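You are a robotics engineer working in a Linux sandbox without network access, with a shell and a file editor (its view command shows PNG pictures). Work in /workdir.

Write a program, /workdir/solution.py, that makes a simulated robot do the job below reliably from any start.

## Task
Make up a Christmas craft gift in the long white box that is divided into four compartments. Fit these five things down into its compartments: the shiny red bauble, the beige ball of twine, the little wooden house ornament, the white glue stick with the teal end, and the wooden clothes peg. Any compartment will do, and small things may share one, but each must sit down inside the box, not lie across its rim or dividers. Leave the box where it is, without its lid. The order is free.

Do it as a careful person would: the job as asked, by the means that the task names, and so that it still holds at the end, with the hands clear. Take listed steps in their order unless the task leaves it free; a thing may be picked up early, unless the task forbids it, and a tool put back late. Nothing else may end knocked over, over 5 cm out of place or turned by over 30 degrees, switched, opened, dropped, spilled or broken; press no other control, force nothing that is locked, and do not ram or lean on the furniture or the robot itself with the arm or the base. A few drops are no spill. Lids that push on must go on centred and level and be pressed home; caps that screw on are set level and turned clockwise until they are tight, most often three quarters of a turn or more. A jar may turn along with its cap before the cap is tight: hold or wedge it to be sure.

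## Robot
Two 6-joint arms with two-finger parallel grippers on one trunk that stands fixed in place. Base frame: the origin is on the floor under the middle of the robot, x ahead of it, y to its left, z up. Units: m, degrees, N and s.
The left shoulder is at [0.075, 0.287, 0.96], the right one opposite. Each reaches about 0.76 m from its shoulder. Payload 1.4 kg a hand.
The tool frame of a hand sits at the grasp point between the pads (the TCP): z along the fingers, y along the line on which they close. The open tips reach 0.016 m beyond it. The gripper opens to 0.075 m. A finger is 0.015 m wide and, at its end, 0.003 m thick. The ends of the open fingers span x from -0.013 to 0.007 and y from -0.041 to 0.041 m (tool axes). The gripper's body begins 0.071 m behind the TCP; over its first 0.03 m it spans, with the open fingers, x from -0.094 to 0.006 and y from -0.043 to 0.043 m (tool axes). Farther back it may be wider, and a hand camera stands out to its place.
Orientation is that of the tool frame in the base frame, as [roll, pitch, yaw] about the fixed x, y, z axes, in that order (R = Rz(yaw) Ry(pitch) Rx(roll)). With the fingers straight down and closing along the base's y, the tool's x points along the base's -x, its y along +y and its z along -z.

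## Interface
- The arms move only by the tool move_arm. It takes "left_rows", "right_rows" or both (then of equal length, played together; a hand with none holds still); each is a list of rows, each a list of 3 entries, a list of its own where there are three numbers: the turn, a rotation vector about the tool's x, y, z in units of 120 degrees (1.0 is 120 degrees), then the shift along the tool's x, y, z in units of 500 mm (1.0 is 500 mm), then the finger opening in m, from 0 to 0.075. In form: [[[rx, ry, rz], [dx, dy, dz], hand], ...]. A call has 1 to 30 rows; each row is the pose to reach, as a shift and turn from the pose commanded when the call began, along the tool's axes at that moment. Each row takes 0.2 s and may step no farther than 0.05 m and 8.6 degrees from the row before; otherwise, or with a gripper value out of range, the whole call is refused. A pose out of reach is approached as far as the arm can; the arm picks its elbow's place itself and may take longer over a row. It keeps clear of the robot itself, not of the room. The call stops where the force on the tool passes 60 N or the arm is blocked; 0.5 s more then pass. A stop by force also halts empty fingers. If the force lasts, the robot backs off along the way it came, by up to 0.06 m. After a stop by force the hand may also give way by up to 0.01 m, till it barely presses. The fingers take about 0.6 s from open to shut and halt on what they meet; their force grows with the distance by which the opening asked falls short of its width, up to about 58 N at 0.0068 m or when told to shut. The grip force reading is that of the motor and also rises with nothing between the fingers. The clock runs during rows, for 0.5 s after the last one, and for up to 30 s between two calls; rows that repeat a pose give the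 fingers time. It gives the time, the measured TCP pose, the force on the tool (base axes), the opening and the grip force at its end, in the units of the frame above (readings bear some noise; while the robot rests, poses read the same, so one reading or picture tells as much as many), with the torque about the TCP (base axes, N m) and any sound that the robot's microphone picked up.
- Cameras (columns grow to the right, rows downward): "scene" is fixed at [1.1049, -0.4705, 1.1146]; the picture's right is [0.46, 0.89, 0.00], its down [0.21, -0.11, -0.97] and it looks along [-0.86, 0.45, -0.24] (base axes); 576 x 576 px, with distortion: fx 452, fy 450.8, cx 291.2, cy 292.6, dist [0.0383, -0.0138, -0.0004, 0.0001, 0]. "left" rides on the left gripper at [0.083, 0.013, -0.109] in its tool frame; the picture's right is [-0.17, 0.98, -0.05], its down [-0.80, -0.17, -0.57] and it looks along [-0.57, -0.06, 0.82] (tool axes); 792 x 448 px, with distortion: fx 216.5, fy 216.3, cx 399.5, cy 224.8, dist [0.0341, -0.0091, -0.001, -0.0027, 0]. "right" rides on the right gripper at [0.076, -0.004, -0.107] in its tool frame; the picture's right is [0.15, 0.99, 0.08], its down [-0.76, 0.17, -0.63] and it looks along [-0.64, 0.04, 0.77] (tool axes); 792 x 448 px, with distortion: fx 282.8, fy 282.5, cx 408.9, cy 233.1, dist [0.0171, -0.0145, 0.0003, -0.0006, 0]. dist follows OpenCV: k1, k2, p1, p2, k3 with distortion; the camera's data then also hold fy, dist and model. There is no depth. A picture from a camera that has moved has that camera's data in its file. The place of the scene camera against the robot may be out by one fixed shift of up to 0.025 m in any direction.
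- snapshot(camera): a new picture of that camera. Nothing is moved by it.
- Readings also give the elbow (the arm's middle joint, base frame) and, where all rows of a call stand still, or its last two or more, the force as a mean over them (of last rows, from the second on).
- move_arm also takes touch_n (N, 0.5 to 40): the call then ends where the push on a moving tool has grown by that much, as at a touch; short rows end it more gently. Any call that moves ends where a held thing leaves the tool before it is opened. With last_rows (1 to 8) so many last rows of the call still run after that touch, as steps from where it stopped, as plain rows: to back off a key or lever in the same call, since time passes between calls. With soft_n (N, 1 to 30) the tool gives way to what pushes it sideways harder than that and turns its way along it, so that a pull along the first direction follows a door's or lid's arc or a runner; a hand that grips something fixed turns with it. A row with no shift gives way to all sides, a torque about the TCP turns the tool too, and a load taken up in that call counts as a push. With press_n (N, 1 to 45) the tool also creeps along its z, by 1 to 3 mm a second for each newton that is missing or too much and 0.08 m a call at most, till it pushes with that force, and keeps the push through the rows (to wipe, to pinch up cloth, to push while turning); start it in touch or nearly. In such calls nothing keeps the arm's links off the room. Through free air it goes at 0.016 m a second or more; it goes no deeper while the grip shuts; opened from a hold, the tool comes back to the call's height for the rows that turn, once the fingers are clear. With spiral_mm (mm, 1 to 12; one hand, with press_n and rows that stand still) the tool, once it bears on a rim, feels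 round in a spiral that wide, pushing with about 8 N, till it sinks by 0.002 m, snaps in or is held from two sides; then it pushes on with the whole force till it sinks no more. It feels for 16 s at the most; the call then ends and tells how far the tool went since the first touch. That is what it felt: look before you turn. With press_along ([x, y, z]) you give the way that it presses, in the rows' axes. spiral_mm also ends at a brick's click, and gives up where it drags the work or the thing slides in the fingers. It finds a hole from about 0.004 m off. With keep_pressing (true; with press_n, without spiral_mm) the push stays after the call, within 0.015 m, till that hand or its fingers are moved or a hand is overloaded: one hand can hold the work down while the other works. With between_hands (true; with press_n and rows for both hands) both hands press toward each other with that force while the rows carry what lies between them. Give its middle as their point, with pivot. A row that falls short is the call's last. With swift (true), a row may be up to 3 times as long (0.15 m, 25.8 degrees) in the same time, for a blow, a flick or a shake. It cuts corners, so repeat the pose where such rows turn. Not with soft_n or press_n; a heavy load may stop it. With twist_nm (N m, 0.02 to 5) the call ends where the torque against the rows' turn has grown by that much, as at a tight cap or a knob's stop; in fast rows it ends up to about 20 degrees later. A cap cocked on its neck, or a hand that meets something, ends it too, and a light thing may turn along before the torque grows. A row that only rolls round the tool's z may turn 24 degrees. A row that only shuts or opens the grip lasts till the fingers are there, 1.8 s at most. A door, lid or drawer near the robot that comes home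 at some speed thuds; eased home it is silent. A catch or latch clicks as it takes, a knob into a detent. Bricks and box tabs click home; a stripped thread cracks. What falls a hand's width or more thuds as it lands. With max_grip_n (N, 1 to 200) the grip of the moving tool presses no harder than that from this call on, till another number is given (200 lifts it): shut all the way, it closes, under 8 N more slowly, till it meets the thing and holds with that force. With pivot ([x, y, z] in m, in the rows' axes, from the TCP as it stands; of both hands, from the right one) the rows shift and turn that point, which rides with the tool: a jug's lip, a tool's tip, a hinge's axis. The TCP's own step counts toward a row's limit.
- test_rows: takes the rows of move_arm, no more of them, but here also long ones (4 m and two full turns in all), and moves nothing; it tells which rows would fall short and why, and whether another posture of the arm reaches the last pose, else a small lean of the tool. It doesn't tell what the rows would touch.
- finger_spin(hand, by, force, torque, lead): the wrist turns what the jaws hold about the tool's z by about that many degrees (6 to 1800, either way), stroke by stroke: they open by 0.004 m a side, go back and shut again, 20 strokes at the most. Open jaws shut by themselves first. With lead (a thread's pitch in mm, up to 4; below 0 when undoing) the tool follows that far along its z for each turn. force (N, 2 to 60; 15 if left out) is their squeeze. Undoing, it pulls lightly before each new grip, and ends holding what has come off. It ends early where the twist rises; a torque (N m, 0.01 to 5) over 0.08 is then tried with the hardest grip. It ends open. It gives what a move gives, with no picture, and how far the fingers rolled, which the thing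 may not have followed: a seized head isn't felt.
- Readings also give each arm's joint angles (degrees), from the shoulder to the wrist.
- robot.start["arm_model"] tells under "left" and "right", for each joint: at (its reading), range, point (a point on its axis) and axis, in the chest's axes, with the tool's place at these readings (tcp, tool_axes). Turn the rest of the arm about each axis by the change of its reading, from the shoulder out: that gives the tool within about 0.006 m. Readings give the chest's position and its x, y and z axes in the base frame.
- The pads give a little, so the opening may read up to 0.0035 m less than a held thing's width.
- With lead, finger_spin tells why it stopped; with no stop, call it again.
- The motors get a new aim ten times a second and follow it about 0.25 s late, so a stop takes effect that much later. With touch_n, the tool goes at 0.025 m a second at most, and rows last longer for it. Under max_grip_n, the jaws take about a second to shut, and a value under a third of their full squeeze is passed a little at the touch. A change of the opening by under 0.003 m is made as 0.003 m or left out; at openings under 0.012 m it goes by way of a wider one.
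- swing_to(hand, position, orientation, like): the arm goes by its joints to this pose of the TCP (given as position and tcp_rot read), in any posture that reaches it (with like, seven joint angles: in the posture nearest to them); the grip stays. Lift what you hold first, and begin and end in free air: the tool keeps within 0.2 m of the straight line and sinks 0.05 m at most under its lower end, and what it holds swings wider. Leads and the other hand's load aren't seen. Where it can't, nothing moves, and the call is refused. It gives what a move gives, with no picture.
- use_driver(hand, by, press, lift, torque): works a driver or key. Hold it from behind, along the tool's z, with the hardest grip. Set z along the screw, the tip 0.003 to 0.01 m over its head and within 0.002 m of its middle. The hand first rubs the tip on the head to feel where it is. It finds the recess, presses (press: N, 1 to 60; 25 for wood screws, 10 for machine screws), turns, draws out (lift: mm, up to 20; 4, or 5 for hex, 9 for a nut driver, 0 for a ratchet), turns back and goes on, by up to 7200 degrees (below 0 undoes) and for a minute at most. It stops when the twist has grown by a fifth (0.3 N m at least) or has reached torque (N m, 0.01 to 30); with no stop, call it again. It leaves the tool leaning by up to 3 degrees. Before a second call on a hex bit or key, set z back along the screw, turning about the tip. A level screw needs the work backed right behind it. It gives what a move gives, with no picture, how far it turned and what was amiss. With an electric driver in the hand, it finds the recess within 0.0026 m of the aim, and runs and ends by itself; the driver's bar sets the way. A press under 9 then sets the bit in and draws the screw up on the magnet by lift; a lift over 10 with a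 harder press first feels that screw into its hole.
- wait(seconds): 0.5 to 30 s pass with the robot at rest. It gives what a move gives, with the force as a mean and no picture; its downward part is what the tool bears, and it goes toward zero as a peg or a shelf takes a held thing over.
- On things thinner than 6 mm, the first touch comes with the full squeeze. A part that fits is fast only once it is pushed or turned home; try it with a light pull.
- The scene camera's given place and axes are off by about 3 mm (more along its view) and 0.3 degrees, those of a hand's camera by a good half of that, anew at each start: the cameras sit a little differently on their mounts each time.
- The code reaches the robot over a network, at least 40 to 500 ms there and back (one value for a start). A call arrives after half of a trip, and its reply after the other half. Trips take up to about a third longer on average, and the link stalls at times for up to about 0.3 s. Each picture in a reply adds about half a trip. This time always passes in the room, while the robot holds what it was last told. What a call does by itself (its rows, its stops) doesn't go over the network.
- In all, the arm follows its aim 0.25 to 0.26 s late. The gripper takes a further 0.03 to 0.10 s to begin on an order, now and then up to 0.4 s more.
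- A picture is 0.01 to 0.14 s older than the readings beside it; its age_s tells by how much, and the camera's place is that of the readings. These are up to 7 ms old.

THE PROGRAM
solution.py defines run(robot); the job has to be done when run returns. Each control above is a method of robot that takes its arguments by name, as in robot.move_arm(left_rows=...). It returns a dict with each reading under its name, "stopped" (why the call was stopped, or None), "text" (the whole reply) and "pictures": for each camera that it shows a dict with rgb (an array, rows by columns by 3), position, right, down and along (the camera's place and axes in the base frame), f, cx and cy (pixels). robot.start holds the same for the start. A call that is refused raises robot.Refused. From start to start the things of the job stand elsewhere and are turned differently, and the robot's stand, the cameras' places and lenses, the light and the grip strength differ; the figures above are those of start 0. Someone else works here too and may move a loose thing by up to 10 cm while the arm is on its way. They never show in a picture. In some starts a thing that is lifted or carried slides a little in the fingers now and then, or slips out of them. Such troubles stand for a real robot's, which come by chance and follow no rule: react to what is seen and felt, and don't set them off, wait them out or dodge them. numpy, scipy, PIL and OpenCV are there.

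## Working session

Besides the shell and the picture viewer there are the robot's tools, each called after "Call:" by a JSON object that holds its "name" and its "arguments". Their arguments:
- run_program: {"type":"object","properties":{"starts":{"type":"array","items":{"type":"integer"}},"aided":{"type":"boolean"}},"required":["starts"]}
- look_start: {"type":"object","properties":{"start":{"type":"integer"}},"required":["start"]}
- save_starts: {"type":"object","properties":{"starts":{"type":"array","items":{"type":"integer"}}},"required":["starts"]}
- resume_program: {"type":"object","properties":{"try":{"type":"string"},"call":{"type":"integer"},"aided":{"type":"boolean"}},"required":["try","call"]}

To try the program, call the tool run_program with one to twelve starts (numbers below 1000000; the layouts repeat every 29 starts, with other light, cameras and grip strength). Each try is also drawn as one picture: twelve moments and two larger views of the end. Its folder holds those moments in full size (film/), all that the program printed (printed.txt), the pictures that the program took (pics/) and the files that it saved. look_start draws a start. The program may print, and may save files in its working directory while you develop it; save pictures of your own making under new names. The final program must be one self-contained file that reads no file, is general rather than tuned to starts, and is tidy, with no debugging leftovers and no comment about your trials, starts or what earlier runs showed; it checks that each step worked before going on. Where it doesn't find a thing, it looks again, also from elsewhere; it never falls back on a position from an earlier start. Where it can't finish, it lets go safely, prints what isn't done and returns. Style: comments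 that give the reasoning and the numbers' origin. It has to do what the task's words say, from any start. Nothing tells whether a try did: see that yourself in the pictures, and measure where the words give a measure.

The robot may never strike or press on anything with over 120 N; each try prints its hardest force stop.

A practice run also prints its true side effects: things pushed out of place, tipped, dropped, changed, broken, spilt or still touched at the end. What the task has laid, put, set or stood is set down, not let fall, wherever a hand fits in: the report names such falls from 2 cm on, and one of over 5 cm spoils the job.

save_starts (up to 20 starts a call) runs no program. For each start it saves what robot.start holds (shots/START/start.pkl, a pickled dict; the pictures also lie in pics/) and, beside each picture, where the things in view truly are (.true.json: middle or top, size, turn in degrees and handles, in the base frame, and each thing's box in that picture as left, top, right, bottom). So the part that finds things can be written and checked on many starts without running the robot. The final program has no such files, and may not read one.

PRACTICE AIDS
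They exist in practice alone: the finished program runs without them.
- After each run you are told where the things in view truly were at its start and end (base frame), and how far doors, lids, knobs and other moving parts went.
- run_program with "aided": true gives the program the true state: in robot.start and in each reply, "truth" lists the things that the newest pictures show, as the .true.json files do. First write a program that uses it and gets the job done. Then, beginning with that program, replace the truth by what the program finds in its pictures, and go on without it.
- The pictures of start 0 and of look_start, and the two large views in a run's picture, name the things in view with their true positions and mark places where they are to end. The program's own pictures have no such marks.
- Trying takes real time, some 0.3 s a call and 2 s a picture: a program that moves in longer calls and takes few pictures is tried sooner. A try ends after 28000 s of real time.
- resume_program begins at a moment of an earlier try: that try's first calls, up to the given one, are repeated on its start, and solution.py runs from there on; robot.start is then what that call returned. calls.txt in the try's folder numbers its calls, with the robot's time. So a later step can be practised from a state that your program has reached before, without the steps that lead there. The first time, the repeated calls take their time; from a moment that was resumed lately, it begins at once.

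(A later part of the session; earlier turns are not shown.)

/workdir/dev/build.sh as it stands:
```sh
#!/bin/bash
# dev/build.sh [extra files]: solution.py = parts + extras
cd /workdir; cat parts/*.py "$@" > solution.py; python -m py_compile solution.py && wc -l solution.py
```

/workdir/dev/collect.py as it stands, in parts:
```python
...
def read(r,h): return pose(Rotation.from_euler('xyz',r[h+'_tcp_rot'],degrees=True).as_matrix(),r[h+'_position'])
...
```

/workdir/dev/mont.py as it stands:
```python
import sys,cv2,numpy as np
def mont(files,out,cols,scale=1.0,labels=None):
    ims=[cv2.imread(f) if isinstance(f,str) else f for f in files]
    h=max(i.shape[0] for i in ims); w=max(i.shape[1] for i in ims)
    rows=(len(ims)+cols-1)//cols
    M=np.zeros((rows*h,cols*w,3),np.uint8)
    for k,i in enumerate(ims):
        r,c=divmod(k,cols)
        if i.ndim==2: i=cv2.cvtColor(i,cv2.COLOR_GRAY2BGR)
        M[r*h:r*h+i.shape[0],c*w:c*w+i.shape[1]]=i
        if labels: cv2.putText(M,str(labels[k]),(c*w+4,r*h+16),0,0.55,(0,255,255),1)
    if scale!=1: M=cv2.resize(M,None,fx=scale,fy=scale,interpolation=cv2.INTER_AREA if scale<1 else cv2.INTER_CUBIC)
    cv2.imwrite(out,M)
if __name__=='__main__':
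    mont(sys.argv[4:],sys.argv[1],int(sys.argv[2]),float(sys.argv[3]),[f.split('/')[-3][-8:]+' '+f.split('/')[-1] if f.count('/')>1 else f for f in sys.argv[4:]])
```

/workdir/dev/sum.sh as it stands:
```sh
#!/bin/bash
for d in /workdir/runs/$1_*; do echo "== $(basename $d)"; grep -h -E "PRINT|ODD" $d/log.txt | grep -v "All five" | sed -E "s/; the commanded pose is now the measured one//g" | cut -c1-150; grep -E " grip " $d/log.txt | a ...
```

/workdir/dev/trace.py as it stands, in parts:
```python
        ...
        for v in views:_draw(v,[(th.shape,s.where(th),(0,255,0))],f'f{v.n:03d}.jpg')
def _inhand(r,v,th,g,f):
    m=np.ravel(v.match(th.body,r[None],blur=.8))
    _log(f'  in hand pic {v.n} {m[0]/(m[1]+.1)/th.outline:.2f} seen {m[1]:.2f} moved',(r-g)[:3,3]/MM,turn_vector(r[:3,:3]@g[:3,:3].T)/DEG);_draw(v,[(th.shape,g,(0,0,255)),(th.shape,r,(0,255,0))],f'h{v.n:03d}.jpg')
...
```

```bash
cd /workdir && cat dev/offl.py; cat dev/tw4.py; ls runs | tail -30; grep -h "in hand" runs/02[14]_*/log.txt | wc -l; for d in runs/02[14]_*; do echo == $d; grep -B1 -A2 "in hand" $d/log.txt | grep -E "in hand|held" | paste - - | sed -E 's/ +/ /g' | cut -c1-150; done | head -150
```

```text
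# offline calibration of a recorded run: yields (n, view, calibration, truth)
from lib import *
def offline(run_,upto=10**9):
    rec=pickle.load(open(f'/workdir/runs/{run_}/rec.pkl','rb'));cal=Calibration(rec[0]);last=rec[0];batch=[];truth={t['name']:t for t in rec[0].get('truth',[])};k=0
    for n,r in enumerate(rec[1:upto+1],1):
        if 'left_position' in r: last=r;continue
        (h,p),=r['pictures'].items();truth={**truth,**{t['name']:t for t in r.get('truth',[])}}
        v=View(p,h,last[h+'_finger_gap']);v.joints=backward(h,v.pose@inverse(cal.mount[h]));v.n=n;k+=1
        if k<=8: cal.sight_fingers(v)
        v.pose=cal.eye(h);v.blank(gripper_shape(v.gap),pose())
        if k<=8:
            batch.insert(0,v)
            if k%4==0: cal.locate_box(batch,[]);batch=[]
            continue
        cal.sight_box(v);v.pose=cal.camera(v);v.listed=[t['name'] for t in r.get('truth',[])]
        yield n,v,cal,truth
def truth_frame(cal,truth):
    b=truth[LONG['box']];B=pose(about(2,b['yaw']*DEG),b['centre'][:2]+[b['centre'][2]-.0328]);E=cal.box()
    if B[:3,0]@E[:3,0]<0:B=B@pose(about(2,np.pi))
    return E@inverse(B)
import re,glob,cv2,numpy as np,os
ims=[]
for d in sorted(glob.glob('/workdir/runs/0*/log.txt')):
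    if int(d[14:17]) not in (19,21,24): continue
    L=open(d).read().splitlines()
    for i,l in enumerate(L):
        if 'held ball of twine' in l:
            h=[x for x in L[max(0,i-4):i] if 'in hand' in x][-1];n=int(re.search(r'pic (\d+)',h).group(1));print(d[14:-8],re.sub(' +',' ',h[h.index('pic'):]))
            im=cv2.imread(d[:-7]+f'h{n:03d}.jpg');g=(im[...,1].astype(int)-im[...,2]>90)&(im[...,1].astype(int)-im[...,0]>90);y,x=np.nonzero(g);cx,cy=int(np.median(x)),int(np.median(y))
            im=cv2.warpAffine(im,np.float32([[1,0,130-cx],[0,1,170-cy]]),(260,320));cv2.putText(im,d[23:-8],(2,14),0,.5,(0,255,255));ims.append(im);break
cv2.imwrite('/tmp/m.png',np.vstack([np.hstack(ims[i:i+6]) for i in (0,6,12)]))
018_start42
018_start54
018_start62
018_start64
018_start65
018_start67
019_start71
019_start73
019_start76
019_start83
019_start93
019_start94
020_start87
020_start88
020_start89
020_start90
020_start92
020_start95
021_start100
021_start101
021_start102
021_start103
021_start104
021_start105
024_start106
024_start107
024_start108
024_start109
024_start110
024_start111
63
== runs/021_start100
[78 221s] in hand pic 78 1.24 seen 1.00 moved [-0.8 -0. -2.2] [ 0.3 -0.1 -0.2]	[78 221s] held glue stick [-26. -2.3 105.4] rpy[-18. -3. 98.] ray [-0.1
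[119 310s] in hand pic 119 0.78 seen 1.00 moved [ 1.2 0.2 -2.3] [ 0. -2. 0.]	[119 310s] held red bauble [ 33.5 15.3 115.3] rpy[ 29. 31. -100.] ray [ 8
[169 397s] in hand pic 169 1.30 seen 1.00 moved [-0. -0.1 -0.1] [-1. 0.8 -1.5]	[169 397s] held ball of twine [-102. -13.8 108.4] rpy[-11. -9. -48.] ra
[209 467s] in hand pic 209 0.93 seen 1.00 moved [-5.7 -0.1 0.5] [ -2.1 -11. -0.3]	[209 467s] held wooden house [-96.7 35.5 115.8] rpy[ 2. -4. 88.] ray
[214 471s] in hand pic 214 1.13 seen 1.00 moved [-2.7 0.2 0.6] [-0.9 -5.9 0. ]	[214 471s] held wooden house [-98.3 34.8 112.2] rpy[ 2. 1. 87.] ray [ 0
== runs/021_start101
[74 158s] in hand pic 74 1.02 seen 1.00 moved [ 0. -0.1 -0.7] [-0.4 0.9 0.1]	[74 158s] held glue stick [-28.8 3.7 101.8] rpy[-6. 7. 89.] ray [ 0.4 7. 
[185 396s] in hand pic 185 0.64 seen 1.00 moved [-5.4 0.3 -3.8] [ 0. -12. -0.]	[185 396s] held red bauble [101.3 31.8 111.5] rpy[ 12. 15. -97.] ray [ 
[188 400s] in hand pic 188 0.56 seen 1.00 moved [-0.5 0.4 0.9] [0. 0. 0.]	[188 400s] held red bauble [101.4 21.1 106. ] rpy[ 8. 19. -99.] ray [ 7.8 6.
[230 474s] in hand pic 230 1.03 seen 1.00 moved [-2.8 -0.2 -1.7] [-0.6 0.4 -1.8]	[230 474s] held ball of twine [ 30.1 -17.4 119.7] rpy[ -5. -15. -71.]
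[270 533s] in hand pic 270 1.43 seen 1.00 moved [-1.4 0.7 -2.8] [ 1.3 1.2 -1.3]	[270 533s] held wooden house [-88.2 2.5 111.3] rpy[-3. 2. 91.] ray [ 9
== runs/021_start102
[75 185s] in hand pic 75 1.06 seen 1.00 moved [-0.6 0. -1.7] [ 0.1 -0.2 0.1]	[75 185s] held glue stick [-105.7 -4.7 104.2] rpy[ 6. 11. 99.] ray [-2.5 
[115 257s] in hand pic 115 0.81 seen 1.00 moved [-2.6 0.3 -4.1] [0. 0. 0.]	[115 257s] held red bauble [ 35.2 21.9 116.1] rpy[ 12. 11. -95.] ray [ 7.5 
[129 270s] in hand pic 129 0.80 seen 1.00 moved [ 0.1 -0. -0.4] [0. 0. 0.]	[129 270s] held red bauble [ 33.3 25.3 110.6] rpy[ 11. 11. -95.] ray [ 7.4 
[170 332s] in hand pic 170 1.31 seen 1.00 moved [-0.6 -0.2 -0.3] [-1.1 -0.7 -0.1]	[170 332s] held ball of twine [-37.5 -13.5 109.3] rpy[-11. -11. -45.
[212 386s] in hand pic 212 1.44 seen 1.00 moved [ 0.8 -0.2 0.8] [-0.6 2.7 -0.1]	[212 386s] held wooden house [110.7 10.2 112.6] rpy[ 1. 5. -72.] ray [
== runs/021_start103
[73 146s] in hand pic 73 1.07 seen 1.00 moved [-2.6 -0. -1. ] [-0.1 0.2 0.5]	[73 146s] held glue stick [104.7 2.6 95.3] rpy[-9. -1. 89.] ray [ 0.1 6.6
[107 216s] in hand pic 107 0.71 seen 1.00 moved [-4.4 -0.3 0.4] [0. 0. 0.]	[107 216s] held red bauble [-31.4 15.1 109.1] rpy[-26. 21. -80.] ray [ 6.1 
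[145 270s] in hand pic 145 1.39 seen 1.00 moved [-1.1 -0.1 0.2] [-0.7 0.9 -1.9]	[145 270s] held ball of twine [-100. 1.1 109.9] rpy[ 1. 0. 109.] ray [
[188 324s] in hand pic 188 1.22 seen 1.00 moved [-1.9 0.1 -1.2] [0.7 1.9 0.6]	[188 324s] held wooden house [ 37.4 -38.2 113.4] rpy[ 9. -10. 167.] ray 
== runs/021_start104
[75 210s] in hand pic 75 1.14 seen 1.00 moved [ 3.4 -0. 4.9] [-1.2 5.2 0.9]	[75 210s] held glue stick [40.5 -6.5 99.3] rpy[-15. -5. 101.] ray [-0.5 8.
[113 291s] in hand pic 113 0.60 seen 1.00 moved [-2.1 -0.8 -3.3] [-0. 4. -0.]	[113 291s] held red bauble [101. 14.4 121.8] rpy[ 39. 28. -101.] ray [ 8
[153 356s] in hand pic 153 0.69 seen 1.00 moved [-2.5 1.1 2.4] [-1.1 1.4 1.6]	[153 356s] held ball of twine [-98.4 5.1 115.7] rpy[ 5. -3. 38.] ray [ 8
[198 422s] in hand pic 198 1.23 seen 1.00 moved [-5.1 -0.3 -1.5] [0.2 5. 2.3]	[198 422s] held wooden house [-17.6 -14.9 117.9] rpy[ 2. 2. 85.] ray [ 9
== runs/021_start105
[83 191s] in hand pic 83 1.08 seen 1.00 moved [-0.8 0.3 0.1] [ 0. 0.4 -0.4]	[83 191s] held glue stick [-28.4 4.3 97.5] rpy[ 7. 6. -88.] ray [ 1.8 -6.3
[119 259s] in hand pic 119 0.86 seen 1.00 moved [ 0.6 0.2 -0.9] [-0. 2. -0.]	[119 259s] held red bauble [-100.2 20.4 109. ] rpy[-30. -10. -98.] ray [ 
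[184 357s] in hand pic 184 1.19 seen 1.00 moved [ 1.3 0.1 -0.2] [-1.5 1.1 -1.3]	[184 357s] held ball of twine [ 30.7 6.6 112.5] rpy[ -3. 11. -42.] ray
[221 414s] in hand pic 221 1.50 seen 1.00 moved [0.8 0. 0.4] [0.7 4. 0.2]	[221 414s] held wooden house [104.3 11.1 108.4] rpy[ 3. -12. 100.] ray [ 1.1
== runs/024_start106
[85 215s] in hand pic 85 1.05 seen 1.00 moved [ 0. -0.1 -2.9] [0.3 0.9 0.1]	[85 215s] held glue stick [-33.5 0.8 99.5] rpy[ 2. 0. 89.] ray [-0. 8. -6.
[124 286s] in hand pic 124 0.71 seen 1.00 moved [-12.2 0.1 -9.5] [0. 0. 0.]	[124 286s] held red bauble [ 35.4 10.5 111. ] rpy[ 50. -12. -79.] ray [ 9.
[132 295s] in hand pic 132 0.79 seen 1.00 moved [ 0.2 0.1 -1.3] [0. 0. 0.]	[132 295s] held red bauble [ 32.7 18.3 117.1] rpy[ 51. -15. -66.] ray [ 9.3
[177 358s] in hand pic 177 1.48 seen 1.00 moved [ 0.3 -0.1 -0.4] [ 0.3 -0.2 1.1]	[177 358s] held ball of twine [ 96.1 -4.6 114.9] rpy[ 5. 0. -15.] ray
[218 414s] in hand pic 218 1.42 seen 1.00 moved [-1.4 -0.9 -2.8] [-0.1 0.2 0. ]	[218 414s] held wooden house [-89.3 7.9 111.9] rpy[ 2. 1. -90.] ray [ 
== runs/024_start107
[86 226s] in hand pic 86 1.14 seen 1.00 moved [-0.8 0.1 -2.1] [-0.5 0.7 -0. ]	[86 226s] held glue stick [-104.2 -2.4 102.6] rpy[ 4. 7. 95.] ray [-1.1 
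[122 298s] in hand pic 122 0.61 seen 1.00 moved [-1.4 -0.2 -2.6] [0. 0. 0.]	[122 298s] held red bauble [101.4 15.2 119.6] rpy[ 1. 29. -98.] ray [ 7.9 
[160 361s] in hand pic 160 0.91 seen 1.00 moved [-3.4 0.2 3.7] [-0.5 2.4 -0.2]	[160 361s] held ball of twine [ 36.6 -6.6 111.6] rpy[ 2. 5. 78.] ray [ 
[201 419s] in hand pic 201 1.37 seen 1.00 moved [-2.8 -0.7 -6.4] [ 0.9 6.2 -0.3]	[201 419s] held wooden house [-43.5 12. 113.5] rpy[ -8. -1. -91.] ray
== runs/024_start108
[78 173s] in hand pic 78 1.02 seen 1.00 moved [-0.4 -0. -2.4] [ 0.8 0.3 -0.2]	[78 173s] held glue stick [-30.8 -6.1 102.2] rpy[-9. 2. 93.] ray [-0.2 8
[122 281s] in hand pic 122 0.73 seen 1.00 moved [ 0.3 0.2 -3.2] [0. 0. 0.]	[122 281s] held red bauble [-101.8 23.9 119.3] rpy[ 9. 17. -84.] ray [ 6.1 
[160 342s] in hand pic 160 1.28 seen 1.00 moved [ 0.5 -0. -0.5] [-1.2 0.2 -1.5]	[160 342s] held ball of twine [ 31.5 -15.2 117. ] rpy[-3. 14. 75.] ray
[210 414s] in hand pic 210 1.36 seen 1.00 moved [ 0. 0. -0.4] [-0.9 5.7 -0.3]	[210 414s] held wooden house [110.9 21.6 121.4] rpy[ 8. 11. -72.] ray [ 
== runs/024_start109
[78 152s] in hand pic 78 1.14 seen 1.00 moved [-0.4 -0. -0.7] [ 0.1 0.3 -0.3]	[78 152s] held glue stick [37.3 -4.3 98.6] rpy[ -6. -8. -90.] ray [ 0.9 
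[116 229s] in hand pic 116 0.85 seen 1.00 moved [ 0.8 0.1 -1.3] [0. 0. 0.]	[116 229s] held red bauble [103.9 -16.1 119.6] rpy[-55. 22. 106.] ray [ 8.8
[156 287s] in hand pic 156 0.61 seen 1.00 moved [-1.4 0.2 2.4] [ -1.3 -26.2 1.8]	[156 287s] held ball of twine [-41.3 -8.2 111.8] rpy[-22. 15. 101.] r
[162 298s] in hand pic 162 0.77 seen 1.00 moved [ 0.4 0.2 -0.5] [ 0. 0.1 -0.1]	[162 298s] held ball of twine [-33. 8.9 114.2] rpy[ -1. -6. -86.] ray [
[179 315s] in hand pic 179 0.76 seen 1.00 moved [ 0.1 -0. -0.4] [0.2 0.7 0.7]	[179 315s] held ball of twine [-28.8 10. 111. ] rpy[ 0. -6. -87.] ray [-
[199 334s] in hand pic 199 0.81 seen 1.00 moved [-0.1 0. 0.1] [ 0.2 -0.1 0.5]	[199 334s] held ball of twine [-33.7 8. 111.8] rpy[ -1. -7. -87.] ray [-
[215 349s] in hand pic 215 0.86 seen 1.00 moved [-0.9 0.2 0.5] [-0.1 -5.6 -0.3]	[215 349s] held ball of twine [-31.7 6.6 111.5] rpy[ -6. -7. -87.] ray
[268 417s] in hand pic 268 0.54 seen 1.00 moved [-1.3 1.9 0.8] [-1.3 4.2 -0.1]	[268 417s] held ball of twine [-29.5 -8.6 112.5] rpy[ 8. 14. 103.] ray 
[282 431s] in hand pic 282 0.53 seen 1.00 moved [-0.8 0.3 0.3] [-1.3 -0.5 0.3]	[282 431s] held ball of twine [-31.8 -10.7 110.5] rpy[ 4. 13. 103.] ray
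[298 445s] in hand pic 298 0.57 seen 1.00 moved [-1.6 -0.5 0.7] [-0.9 0.9 1. ]	[298 445s] held ball of twine [-30.6 -11.7 111.9] rpy[ 5. 12. 102.] ray
[341 501s] in hand pic 341 1.27 seen 1.00 moved [-3.1 0.7 -0.7] [2.2 0.4 0. ]	[341 501s] held wooden house [-117.6 -0.6 108.6] rpy[ 6. 10. 92.] ray [ 
[344 505s] in hand pic 344 1.31 seen 1.00 moved [ 0. -0. -0.1] [-0.1 -0.2 0.1]	[344 505s] held wooden house [-99.1 3.3 117. ] rpy[ 6. 11. 90.] ray [ 7
== runs/024_start110
[71 159s] in hand pic 71 1.08 seen 1.00 moved [-2.2 -0.1 -2.9] [ 0. -0.8 -0.1]	[71 159s] held glue stick [-24.6 -11.4 110.7] rpy[ 14. 14. -90.] ray [ 
[115 260s] in hand pic 115 0.65 seen 1.00 moved [-0. 0.1 -1.2] [ -0. -14. 0.]	[115 260s] held red bauble [-99.1 -16.5 112.7] rpy[-55. 29. 99.] ray [ 7
[159 336s] in hand pic 159 1.18 seen 1.00 moved [-2.1 -0.5 3. ] [-1. 1.7 -1. ]	[159 336s] held ball of twine [ 35.8 5. 111.4] rpy[ -1. 3. -67.] ray [ 
[199 398s] in hand pic 199 1.42 seen 1.00 moved [ 3.7 -0.1 3.8] [0.9 5.5 0.6]	[199 398s] held wooden house [110.7 13.9 95.9] rpy[-6. -6. 96.] ray [ 0.
== runs/024_start111
[79 171s] in hand pic 79 1.23 seen 1.00 moved [-0.9 0.2 -1.9] [ 0.5 0.2 -0.4]	[79 171s] held glue stick [-89.4 5.6 106.7] rpy[ 24. 12. -87.] ray [ 2.8
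[83 175s] in hand pic 83 1.20 seen 1.00 moved [ 0.1 -0.1 -0.3] [ 0. 0.2 -0. ]	[83 175s] held glue stick [-87.3 -6.4 109.5] rpy[ 23. 14. -87.] ray [ 2.
[100 191s] in hand pic 100 1.24 seen 1.00 moved [ 0. -0.1 -0.1] [-0. 0. 0.]	[100 191s] held glue stick [-96.8 -11. 101. ] rpy[ 23. 14. -87.] ray [ 2.7
[105 202s] in hand pic 105 1.27 seen 1.00 moved [-0. -0.2 -0.1] [ 0.3 -0.1 0.2]	[105 202s] held glue stick [-89.1 0. 98.7] rpy[-19. 4. 94.] ray [ 0.8 
[150 293s] in hand pic 150 0.90 seen 1.00 moved [ 0.2 -0.3 -0.1] [ 0. 10. -0.]	[150 293s] held red bauble [-34.3 15.3 117.7] rpy[-24. 27. -87.] ray [ 
[188 348s] in hand pic 188 1.14 seen 1.00 moved [-2.7 0.1 3.2] [-1.3 0.3 -0.4]	[188 348s] held ball of twine [ 38.3 -19.9 117.2] rpy[-13. 6. 21.] ray 
[226 400s] in hand pic 226 1.47 seen 1.00 moved [-1.4 0.4 -1.2] [ 0.1 -0.3 0. ]	[226 400s] held wooden house [105.3 6.9 109.2] rpy[ 8. -6. 153.] ray [
```

```bash
cd /workdir && cat parts/30_view.py
```

```text
# ------------------------------------------------------------------ pictures

FAINT_EDGE = 1.5  # Lab units a pixel; the wood's grain stays mostly under this


def ramp(value, zero, one):
    return np.clip((value - zero) / (one - zero), 0, 1)


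def sample(image, pixels):
    """Bilinear values of an image at pixels (n, m, 2)."""
    return cv2.remap(image, pixels.astype(np.float32), None, cv2.INTER_LINEAR)


def dots(image):
    """By how much each pixel tops a whole ring round it; edges and lines do not."""
    away = np.hypot(*np.mgrid[-8:9, -8:9]).round()
    return image - np.min([cv2.dilate(image, np.uint8(away == radius)) for radius in (4, 8)], 0)


class View:
    """A picture from a hand, with its lens, its camera's pose and what it shows of edges."""

    def __init__(self, picture, hand=None, gap=None):
        self.hand, self.gap, self.joints = hand, gap, None
        self.rgb = np.ascontiguousarray(picture["rgb"], np.uint8)
        self.size = np.array(self.rgb.shape[1::-1])
        self.focal = np.array([picture["f"], picture.get("fy", picture["f"])])
        self.centre = np.array([picture["cx"], picture["cy"]])
        self.lens = np.asarray(picture.get("dist", np.zeros(5)))
        axes = np.array([picture["right"], picture["down"], picture["along"]]).T
        self.pose = pose(turn(turn_vector(axes)), picture["position"])
        self.usable = np.zeros(self.rgb.shape[:2], np.uint8)
        self.usable[3:-3, 3:-3] = 1
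        lab = cv2.cvtColor(self.rgb.astype(np.float32) / 255, cv2.COLOR_RGB2Lab)
        # Shadows and wood grain mostly change lightness, so hue counts for more.
        self.lab = cv2.GaussianBlur(lab, (0, 0), 0.7) * np.float32([1, 1.5, 1.5])
        self.fields, self.colours = {}, {}

    def pixels(self, points):
        """Pixels of points in the camera's own frame."""
        depth = np.maximum(points[..., 2], 5 * MM)
        x, y = points[..., 0] / depth, points[..., 1] / depth
        k1, k2, p1, p2, k3 = self.lens
        # The lens polynomial only holds out to the picture's corners.
        r2 = np.minimum(x * x + y * y, norm(0.55 * self.size / self.focal) ** 2)
        inside = r2 / (x * x + y * y + 1e-12)
        gain = 1 + r2 * (k1 + r2 * (k2 + r2 * k3)) + 2 * inside * (p1 * y + p2 * x)
        return np.stack([x * gain + p2 * r2, y * gain + p1 * r2], -1) * self.focal + self.centre

    def project(self, points):
        return self.pixels(apply(inverse(self.pose), points))

    def index(self, pixels):
        """Flat index of the nearest pixel; what lies outside lands on the border."""
        column = np.clip(pixels[..., 0] + 0.5, 0, self.size[0] - 1).astype(np.int32)
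        row = np.clip(pixels[..., 1] + 0.5, 0, self.size[1] - 1).astype(np.int32)
        return row * np.int32(self.size[0]) + column

    def shows(self, pixels):
        return self.usable.ravel()[self.index(pixels)] > 0

    def unhidden(self, points, others):
        """Which points (camera's frame) lie behind none of the (shape, pose) pairs."""
        shown = points[:, 2] > 20 * MM
        for shape, where in others:
            local = inverse(where) @ self.pose
            shown[shown] = ~shape.hides(apply(local, points[shown]), local[:3, 3])
        return shown

    def has_in_sight(self, points, others=()):
        return self.shows(self.pixels(points)) & self.unhidden(points, others)

    def blank(self, shape, where, border=4):
        """Leave out the pixels that a shape covers."""
        for part in shape.parts:
            corners = self.project(apply(where, part.corners)).round().astype(np.int32)
            hull = cv2.convexHull(corners)
            cv2.fillConvexPoly(self.usable, hull, 0)
            cv2.polylines(self.usable, [hull], True, 0, 2 * border)
        self.fields = {}

    def without_edges(self, shape, where):
        """A copy that leaves out the pixels along a shape's edges."""
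        view = copy(self)
        view.usable, view.fields = self.usable.copy(), {}
        _, points, pixels, steps = self.outline(shape, where[None])
        pieces = np.stack([pixels - steps / 2, pixels + steps / 2], 1)[self.has_in_sight(points)]
        cv2.polylines(view.usable, list(pieces.round().astype(np.int32)), False, 0, 5)
        return view

    def edges(self):
        """Edge directions as complex numbers of twice their angle, at most 1 long."""
        squares = ((cv2.Scharr(self.lab, -1, 1, 0) + 1j * cv2.Scharr(self.lab, -1, 0, 1)) / 32) ** 2
        return squares.sum(-1) / (abs(squares).sum(-1) + FAINT_EDGE ** 2)

    def threads(self):
        """The same for thin lines: they differ in like manner from both their sides."""
        pixels, field = np.indices(self.size).T, 0
        for x, y in ring(1, 1, 16)[:8]:
            one, other = (sample(self.lab, pixels + (away * x, away * y)) - self.lab
                          for away in (-3.5, 3.5))
            power = np.maximum((one * other - (one - other) ** 2 / 4).sum(-1), 0)
            field = field + (x + 1j * y) ** 2 * power / 4
        return field / (abs(field) + FAINT_EDGE ** 2)

    def field(self, kind, blur):
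        """Edges or threads, blurred. Clutter of all directions then averages to nothing,
        and taking off the wide mean cancels the wood's grain."""
        if (kind, blur) not in self.fields:
            field = np.complex64(kind(self) * self.usable)[..., None].view(np.float32)
            near, wide = (cv2.GaussianBlur(field, (0, 0), width) for width in (blur, 6 + blur))
            self.fields = dict(list(self.fields.items())[-1:])  # they are large: keep two
            self.fields[kind, blur] = ((near - wide) * self.usable[..., None]).view(np.complex64)
        return self.fields[kind, blur].ravel()

    def colour(self, name):
        """How much each pixel looks like a colour or texture (0 to 1). Hues are taken
        against the table's, the commonest warm one, which undoes the camera's cast."""
        if not self.colours:
            logs = np.log(cv2.GaussianBlur(self.rgb.astype(np.float32), (0, 0), 0.8) + 4)
            red, blue = logs[..., 0] - logs[..., 1], logs[..., 2] - logs[..., 1]
            light = logs.mean(-1)
            table = self.usable > 0
            table &= light > np.percentile(light[table], 25)
            table &= red - blue > np.median((red - blue)[table])
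            red, blue = red - np.median(red[table]), blue - np.median(blue[table])
            detail = cv2.GaussianBlur(np.abs(light - cv2.GaussianBlur(light, (0, 0), 2)), (0, 0), 2)
            spot = cv2.getStructuringElement(cv2.MORPH_ELLIPSE, (19, 19))
            self.colours = {
                "warmth": self.rgb @ np.float32([1, 0, -0.5]),
                # Brown is redder than the table, too, but short of blue by as much.
                "red": ramp(red, 0.13, 0.27) * ramp(red + blue, 0.05, 0.25),
                "teal": ramp(-red, 0.28, 0.43) * ramp(blue - red, 0.38, 0.55),
                "white": ramp(blue - red, 0.15, 0.35) * ramp(-red, 0.55, 0.4),
                "wood": ramp(np.abs(red), 0.3, 0.18) * ramp(np.abs(blue), 0.36, 0.22),
                "wound": ramp(np.abs(red + 0.05), 0.35, 0.25) * ramp(detail, 0.002, 0.008),
                "spring": ramp(dots(blue - red + 0.3 * light), 0.03, 0.15),
                "slit": ramp(cv2.morphologyEx(light, cv2.MORPH_BLACKHAT, spot), 0.04, 0.2)}
        return self.colours[name].ravel()

    def outline(self, shape, poses):
        """A shape's visible edge points at each pose: the pose's index, the point in
        the camera's frame, its pixel, and its piece of edge in pixels."""
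        local = inverse(self.pose) @ poses
        which, edge = shape.outline(inverse(local)[:, :3, 3])
        rotation = local[which, :3, :3]
        points = np.einsum("nij,nj->ni", rotation, shape.edges[edge, :3]) + local[which, :3, 3]
        steps = np.einsum("nij,nj->ni", rotation, shape.edges[edge, 3:6])
        pixels = self.pixels(points)
        return which, points, pixels, (self.pixels(points + 0.1 * steps) - pixels) * 10

    def slid(self, points, shifts):
        """Pixel index of points (camera's frame) under each small shift (outer frame)."""
        pixels = self.pixels(points)
        rates = np.stack([self.pixels(points + MM * axis) - pixels
                          for axis in self.pose[:3, :3]], 1).astype(np.float32)
        moved = (shifts / MM).astype(np.float32) @ rates
        return self.index(moved + pixels[:, None].astype(np.float32))

    def tint(self, colour, inside, poses, shifts, others=()):
        """How many of a thing's points have this colour, and how many are in sight
        (as poses x shifts)."""
        points = apply(inverse(self.pose) @ poses, inside).reshape(-1, 3)
        index = self.slid(points, shifts)
        shown = self.usable.ravel()[index] * self.unhidden(points, others)[:, None]
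        size = len(poses), len(inside), len(shifts)
        return np.array([(self.colour(colour)[index] * shown).reshape(size).sum(1),
                         shown.reshape(size).sum(1)])

    def match(self, shape, poses, shifts=np.zeros((1, 3)), blur=0.6, others=(), kind=edges):
        """How well the outline lies on edges for each pose and small shift, and how
        much of it is in sight (both 0 to 1, as poses x shifts)."""
        which, points, _, steps = self.outline(shape, poses)
        length = np.minimum(norm(steps), 15)  # beside the camera, pieces grow without bound
        weight = length / np.bincount(which, length, len(poses))[which]
        weight *= self.unhidden(points, others)
        wanted = (unit(steps) @ [-1j, -1]) ** 2 * weight
        index = self.slid(points, shifts)
        first = np.searchsorted(which, np.arange(len(poses)))
        scores = (self.field(kind, blur)[index] * wanted.astype(np.complex64)[:, None]).real
        seen = self.usable.ravel()[index] * weight.astype(np.float32)[:, None]
        return np.add.reduceat(scores, first), np.add.reduceat(seen, first)

    def edge_offsets(self, pixels, steps, width):
        """How far across each piece of outline the picture's edge lies, looking about
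        `width` pixels to either side: normals, offsets and their trust (0 to 1)."""
        along = unit(steps)
        across = along[:, ::-1] * [1, -1]
        offsets = np.arange(-np.ceil(3 * width + 2), np.ceil(3 * width + 2) + 0.1, 0.5)
        line = pixels[:, None] + offsets[:, None] * across[:, None]
        shades = sum(sample(self.lab, line + slide * along[:, None]) for slide in range(-2, 3)) / 5
        slope = norm(shades[:, 4:] - shades[:, :-4]) / 2
        before, here, after = slope[:, :-2], slope[:, 1:-1], slope[:, 2:]
        peak = (here > before) & (here >= after) & self.shows(line[:, 3:-3])
        place = offsets[3:-3] + peak * 0.25 * (after - before) / (2 * here - before - after + 1e-9)
        # Strong edges outvote faint ones, near ones far ones.
        strength = here ** 2 / (here ** 2 + (2 * FAINT_EDGE) ** 2)
        votes = peak * strength * np.exp(-0.5 * (place / width) ** 2)
        best = votes.argmax(1)[:, None]
        vote = np.take_along_axis(votes, best, 1)[:, 0]
        return across, np.take_along_axis(place, best, 1)[:, 0], vote / (votes.sum(1) + 0.15)

    def pull(self, shape, where, width, others=()):
        """Normal equations for the twist (in the thing's frame) that lays its outline
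        on the picture's edges."""
        _, points, pixels, steps = self.outline(shape, where[None])
        keep = self.has_in_sight(points, others)
        if not keep.any():
            return np.zeros((6, 6)), np.zeros(6)
        points, pixels, steps = points[keep], pixels[keep], steps[keep]
        across, offset, trust = self.edge_offsets(pixels, steps, width)
        local = inverse(self.pose) @ where
        rate = np.stack([((self.pixels(points + 0.1 * MM * axis) - pixels) * across).sum(-1)
                         for axis in local[:3, :3].T], -1) / (0.1 * MM)
        rate = np.hstack([rate, np.cross(apply(inverse(local), points), rate)])
        # Neighbouring points err together: count 15 px of edge as one measurement.
        weight = trust * norm(steps) / 15 / (0.5 * width) ** 2
        return rate.T @ (rate * weight[:, None]), rate.T @ (offset * weight)


def fit(views, shape, where, spread, widths=(3, 2, 1.5, 1, 1, 1), expected=None, others=()):
    """Refine a shape's pose on the edges of some views.

    `spread` is the covariance of its twist from `expected`, in its own frame.
    Returns the pose and the information matrix that the pictures gave.
    """
    expected = where if expected is None else expected
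    firmness = np.linalg.inv(spread)
    for width in widths:
        pulls = [view.pull(shape, where, width, others) for view in views]
        known, push = sum(p[0] for p in pulls), sum(p[1] for p in pulls)
        home = untwist(inverse(where) @ expected)
        where = where @ twist(np.linalg.solve(known + firmness, push + firmness @ home))
    return where, known


def carried(matrix):
    """The 6 x 6 matrix that takes a twist in a pose's own frame to the outer frame."""
    rotation, place = matrix[:3, :3], matrix[:3, 3]
    return np.block([[rotation, np.cross(place, rotation.T).T], [np.zeros((3, 3)), rotation]])


def covariance(shift, angle, frame=np.eye(4)):
    """Covariance of a twist with these spreads (mm, degrees) along a frame's axes."""
    root = carried(frame) * np.r_[np.ones(3) * shift * MM, np.ones(3) * angle * DEG]
    return root @ root.T


def grid(*axes):
    return np.stack(np.meshgrid(*axes, indexing="ij"), -1).reshape(-1, len(axes))
```

```bash
cd /workdir && cat dev/rerun.py dev/lib.py dev/cal1.py dev/drop.py; python dev/mont.py /tmp/m.png 2 0.75 runs/024_start109/h156.jpg runs/024_start109/h162.jpg runs/024_start109/h268.jpg runs/024_start109/h298.jpg
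```

```text
# replays a recorded run through a built file: python rerun.py file run
import os; os.environ["OMP_NUM_THREADS"]=os.environ["OPENBLAS_NUM_THREADS"]="1"
import sys,pickle
rec=pickle.load(open(f'/workdir/runs/{sys.argv[2]}/rec.pkl','rb'));src=open(sys.argv[1]).read();d='/tmp/re/'+sys.argv[2];os.makedirs(d,exist_ok=True);os.chdir(d)
exec(src);cv2.setNumThreads(1)
class Fake:
    class Refused(Exception):pass
    start=rec[0];n=0
    def move_arm(s,**k): s.n+=1;assert 'left_position' in rec[s.n];return rec[s.n]
    def snapshot(s,**k): s.n+=1;assert 'left_position' not in rec[s.n];return rec[s.n]
run(Fake())
import os; os.environ["OMP_NUM_THREADS"]=os.environ["OPENBLAS_NUM_THREADS"]="1"
import sys,glob,pickle,time,os
sys.path.insert(0,'/workdir/dev')
for _f in sorted(glob.glob('/workdir/parts/*.py')): exec(compile(open(_f).read(),_f,'exec'))
from mont import mont
np.set_printoptions(precision=2,suppress=True,linewidth=200)
cv2.setNumThreads(1)
LONG={'box':'divided bauble box','twine':'ball of twine','house':'wooden house ornament','bauble':'boxed bauble','glue':'glue stick','peg':'clothes peg'}
def load(s): return pickle.load(open(glob.glob(f'/workdir/runs/00[456]_start{s}/log.pkl')[0],'rb'))
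def readp(r,h): return pose(Rotation.from_euler('xyz',r[h+'_tcp_rot'],degrees=True).as_matrix(),r[h+'_position'])
def boxpose(t): return pose(about(2,t['yaw']*DEG),t['centre'][:2]+[(t['foot_top_z'][0]+t['centre'][2]-0.033)/2])
def draw(view,items,scale=1,crop=None,mask=False):
    im=view.rgb[...,::-1].copy()
    if mask: im[view.usable==0]//=2
    o=np.zeros(2)
    if crop is not None:
        c,r=crop; o=np.round(np.array(c)-r); im=cv2.warpAffine(im,np.float32([[1,0,-o[0]],[0,1,-o[1]]]),(2*r,2*r))
    im=cv2.resize(im,None,fx=scale,fy=scale,interpolation=cv2.INTER_CUBIC)
    for sh,T,col in items:
        _,P,px,st=view.outline(sh,T[None])
        for p,s,z in zip(px,st,P[:,2]):
            if z<0.02: continue
            a=((p-s*.25-o+.5)*scale-.5)*16; b=((p+s*.25-o+.5)*scale-.5)*16
            if abs(a).max()<1e6: cv2.line(im,tuple(int(x) for x in a),tuple(int(x) for x in b),col,1,cv2.LINE_AA,4)
    return im
def cview(s,i,d,_c={}):
    if not _c:_c['c']=pickle.load(open('/workdir/dev/cams.pkl','rb'));_c['b']=pickle.load(open('/workdir/dev/boxfit.pkl','rb'))
    v=View(d['log'][i]['pic']);v.pose=_c['c'][s][i];v.usable=_c['b'][s][i][4].copy();return v
def tru(d,i,n):
    for j in list(range(i,-1,-1)):
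        for t in d['log'][j]['truth']:
            if t['name']==LONG[n]: return t
    return d['truth'][LONG[n]]
TH=dict(bauble=BAUBLE,twine=TWINE,glue=GLUE,house=HOUSE,peg=PEG)
def tpose2(t,n,z):
    T=pose(about(2,(t['yaw']+dict(glue=90,house=-30).get(n,0))*DEG),t['centre'][:2]+[z])
    return T@pose(place=(dict(bauble=-0.023,house=-0.002).get(n,0),0,0))@TH[n].rests[0][0]
from offl import *
for run_ in sys.argv[1:]:
    for n,v,cal,truth in offline(run_,270):
        if run_.endswith('109') and n in(136,141,156): print(n,cal.values('box')/[MM,MM,MM,DEG])
        if run_.endswith('109') and n==141:
            v.pose=cal.eye(v.hand);im=draw(v,[(gripper_shape(v.gap),pose(),(0,255,0))],2)[100:700,400:1200];f=cv2.imread('/workdir/runs/024_start109/f141.jpg')[:600,200:1000];cv2.imwrite('/tmp/m.png',np.hstack([im,f]))
    for h in SIDE: z=(cal.values(h)-cal.USUAL)/cal.ARM_SPREAD;print(run_,h,'mount',cal.values(h)[42:48]/np.repeat([MM,DEG],3),'big',{int(i):round(float(z[i]),1) for i in np.nonzero(abs(z)>2)[0]})

_send0=Arm.send;_DROPPED=Counter();_RNG=np.random.default_rng()
def _dropsend(s,aims,**o):
    if s.load and _DROPPED[s.load]<2 and len(aims)>3:
        _DROPPED[s.load]+=1
        if _DROPPED[s.load]==2 or _RNG.random()<0.35:
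            _DROPPED[s.load]=2;k=_RNG.integers(1 if len(aims)==5 else len(aims)//2,len(aims))
            _send0(s,aims[:k]);load,s.load=s.load,None;s.opening=WIDEST
            with suppress(Setback):_send0(s,[(aims[k-1]+aims[k])/2])
            s.release(0);s.load=load
            raise Setback(f'DEV DROP at {(inverse(s.calibration.box())@s.tool())[:3,3]/MM}')
    return _send0(s,aims,**o)
Arm.send=_dropsend
```

View /tmp/m.png

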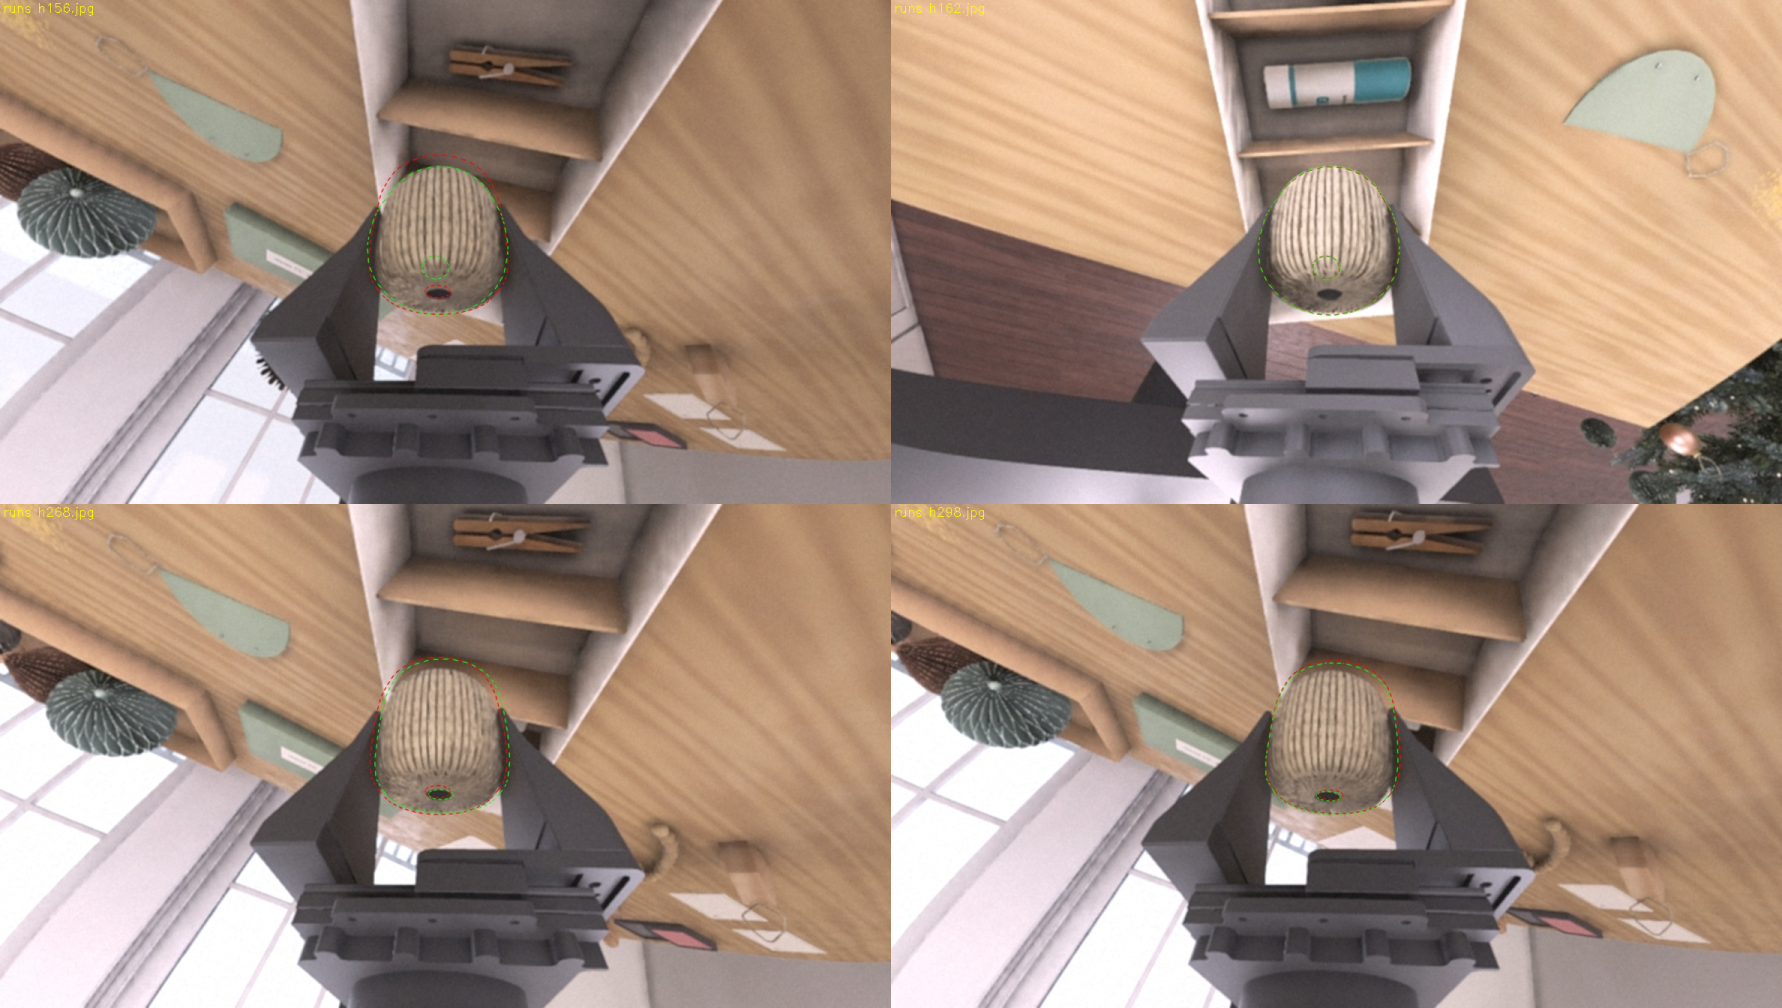

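```bash
cd /workdir && dev/sum.sh 024 | grep -E "==|/" | cut -c1-250; python - <<'E'
s=open('/workdir/dev/trace.py').read()
s=s.replace("def _inhand(r,v,th,g,f):\n","_HELD=[]\ndef _inhand(r,v,th,g,f):\n    _HELD.append((v.n,v.hand,v.gap,v.pose,th.name,g,r));pickle.dump(_HELD,open('held.pkl','wb'))\n")
open('/workdir/dev/trace.py','w').write(s)
E
dev/build.sh dev/trace.py; cp solution.py /tmp/sol24.py
(for s in 106 107 108; do timeout 900 python dev/rerun.py /tmp/sol24.py 024_start$s; done > /tmp/re1.txt 2>&1 &) ; for s in 109 110 111; do timeout 900 python dev/rerun.py /tmp/sol24.py 024_start$s; done 2>&1 | tail
```

```text
== 024_start106
0.0/10.6/26.9 18.6/18.6/0.0 15.3/15.7/0.0 0.0/24.0/16.7 32.0/30.7/0.2 27.4/28.2/0.1 0.0/52.8/15.8 64.1/63.7/0.0 0.0/60.8/33.6 72.1/71.7/0.1 0.0/47.4/16.9 58.7/58.2/0.0 
== 024_start107
0.0/11.3/18.3 19.3/19.1/0.1 15.8/15.9/0.0 0.0/24.1/16.4 31.8/31.0/0.1 27.7/28.1/0.2 0.0/53.9/17.1 65.2/64.7/0.1 61.4/61.8/0.1 0.0/60.9/33.6 72.2/71.9/0.0 0.0/47.8/16.2 58.6/58.3/0.1 
== 024_start108
0.0/12.0/16.1 20.0/20.0/0.1 16.7/17.0/0.0 0.0/24.1/16.9 32.0/32.0/0.0 28.7/29.0/0.1 0.0/53.9/17.3 65.2/64.6/0.1 61.3/61.6/0.1 0.0/61.1/34.0 72.4/72.1/0.0 0.0/22.2/16.3 30.2/30.2/0.0 26.9/27.2/0.0 
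== 024_start109
0.0/10.7/24.9 18.7/18.9/0.1 15.6/15.9/0.0 0.0/24.1/15.5 32.1/31.8/0.1 28.5/28.9/0.2 0.0/54.0/15.8 65.3/64.8/0.1 0.0/60.7/31.1 0.0/60.3/30.3 68.3/68.4/0.0 65.1/65.5/0.0 0.0/60.7/31.4 72.0/72.5/0.2 0.0/47.7/16.6 59.0/58.8/0.0 
== 024_start110
0.0/11.0/20.8 19.0/19.1/0.0 15.8/16.1/0.2 0.0/24.2/19.2 31.9/32.0/0.0 28.7/29.0/0.1 0.0/53.8/19.4 65.1/64.9/0.1 0.0/61.2/29.5 72.5/72.0/0.0 0.0/22.3/19.2 30.1/30.1/0.1 26.8/27.1/0.0 
== 024_start111
0.0/12.0/16.0 19.8/19.8/0.0 16.5/16.7/0.0 0.0/24.1/16.4 32.1/30.0/0.0 26.7/25.8/0.0 32.1/31.7/0.0 28.4/28.9/0.1 0.0/54.0/16.8 65.3/65.0/0.1 0.0/61.0/33.0 72.3/71.8/0.1 0.0/22.2/16.3 33.5/33.3/0.0 
1982 solution.py
Still running in the background as job /tmp/bash_jobs.1000/ec04760f8d11 (pid 12141).
```

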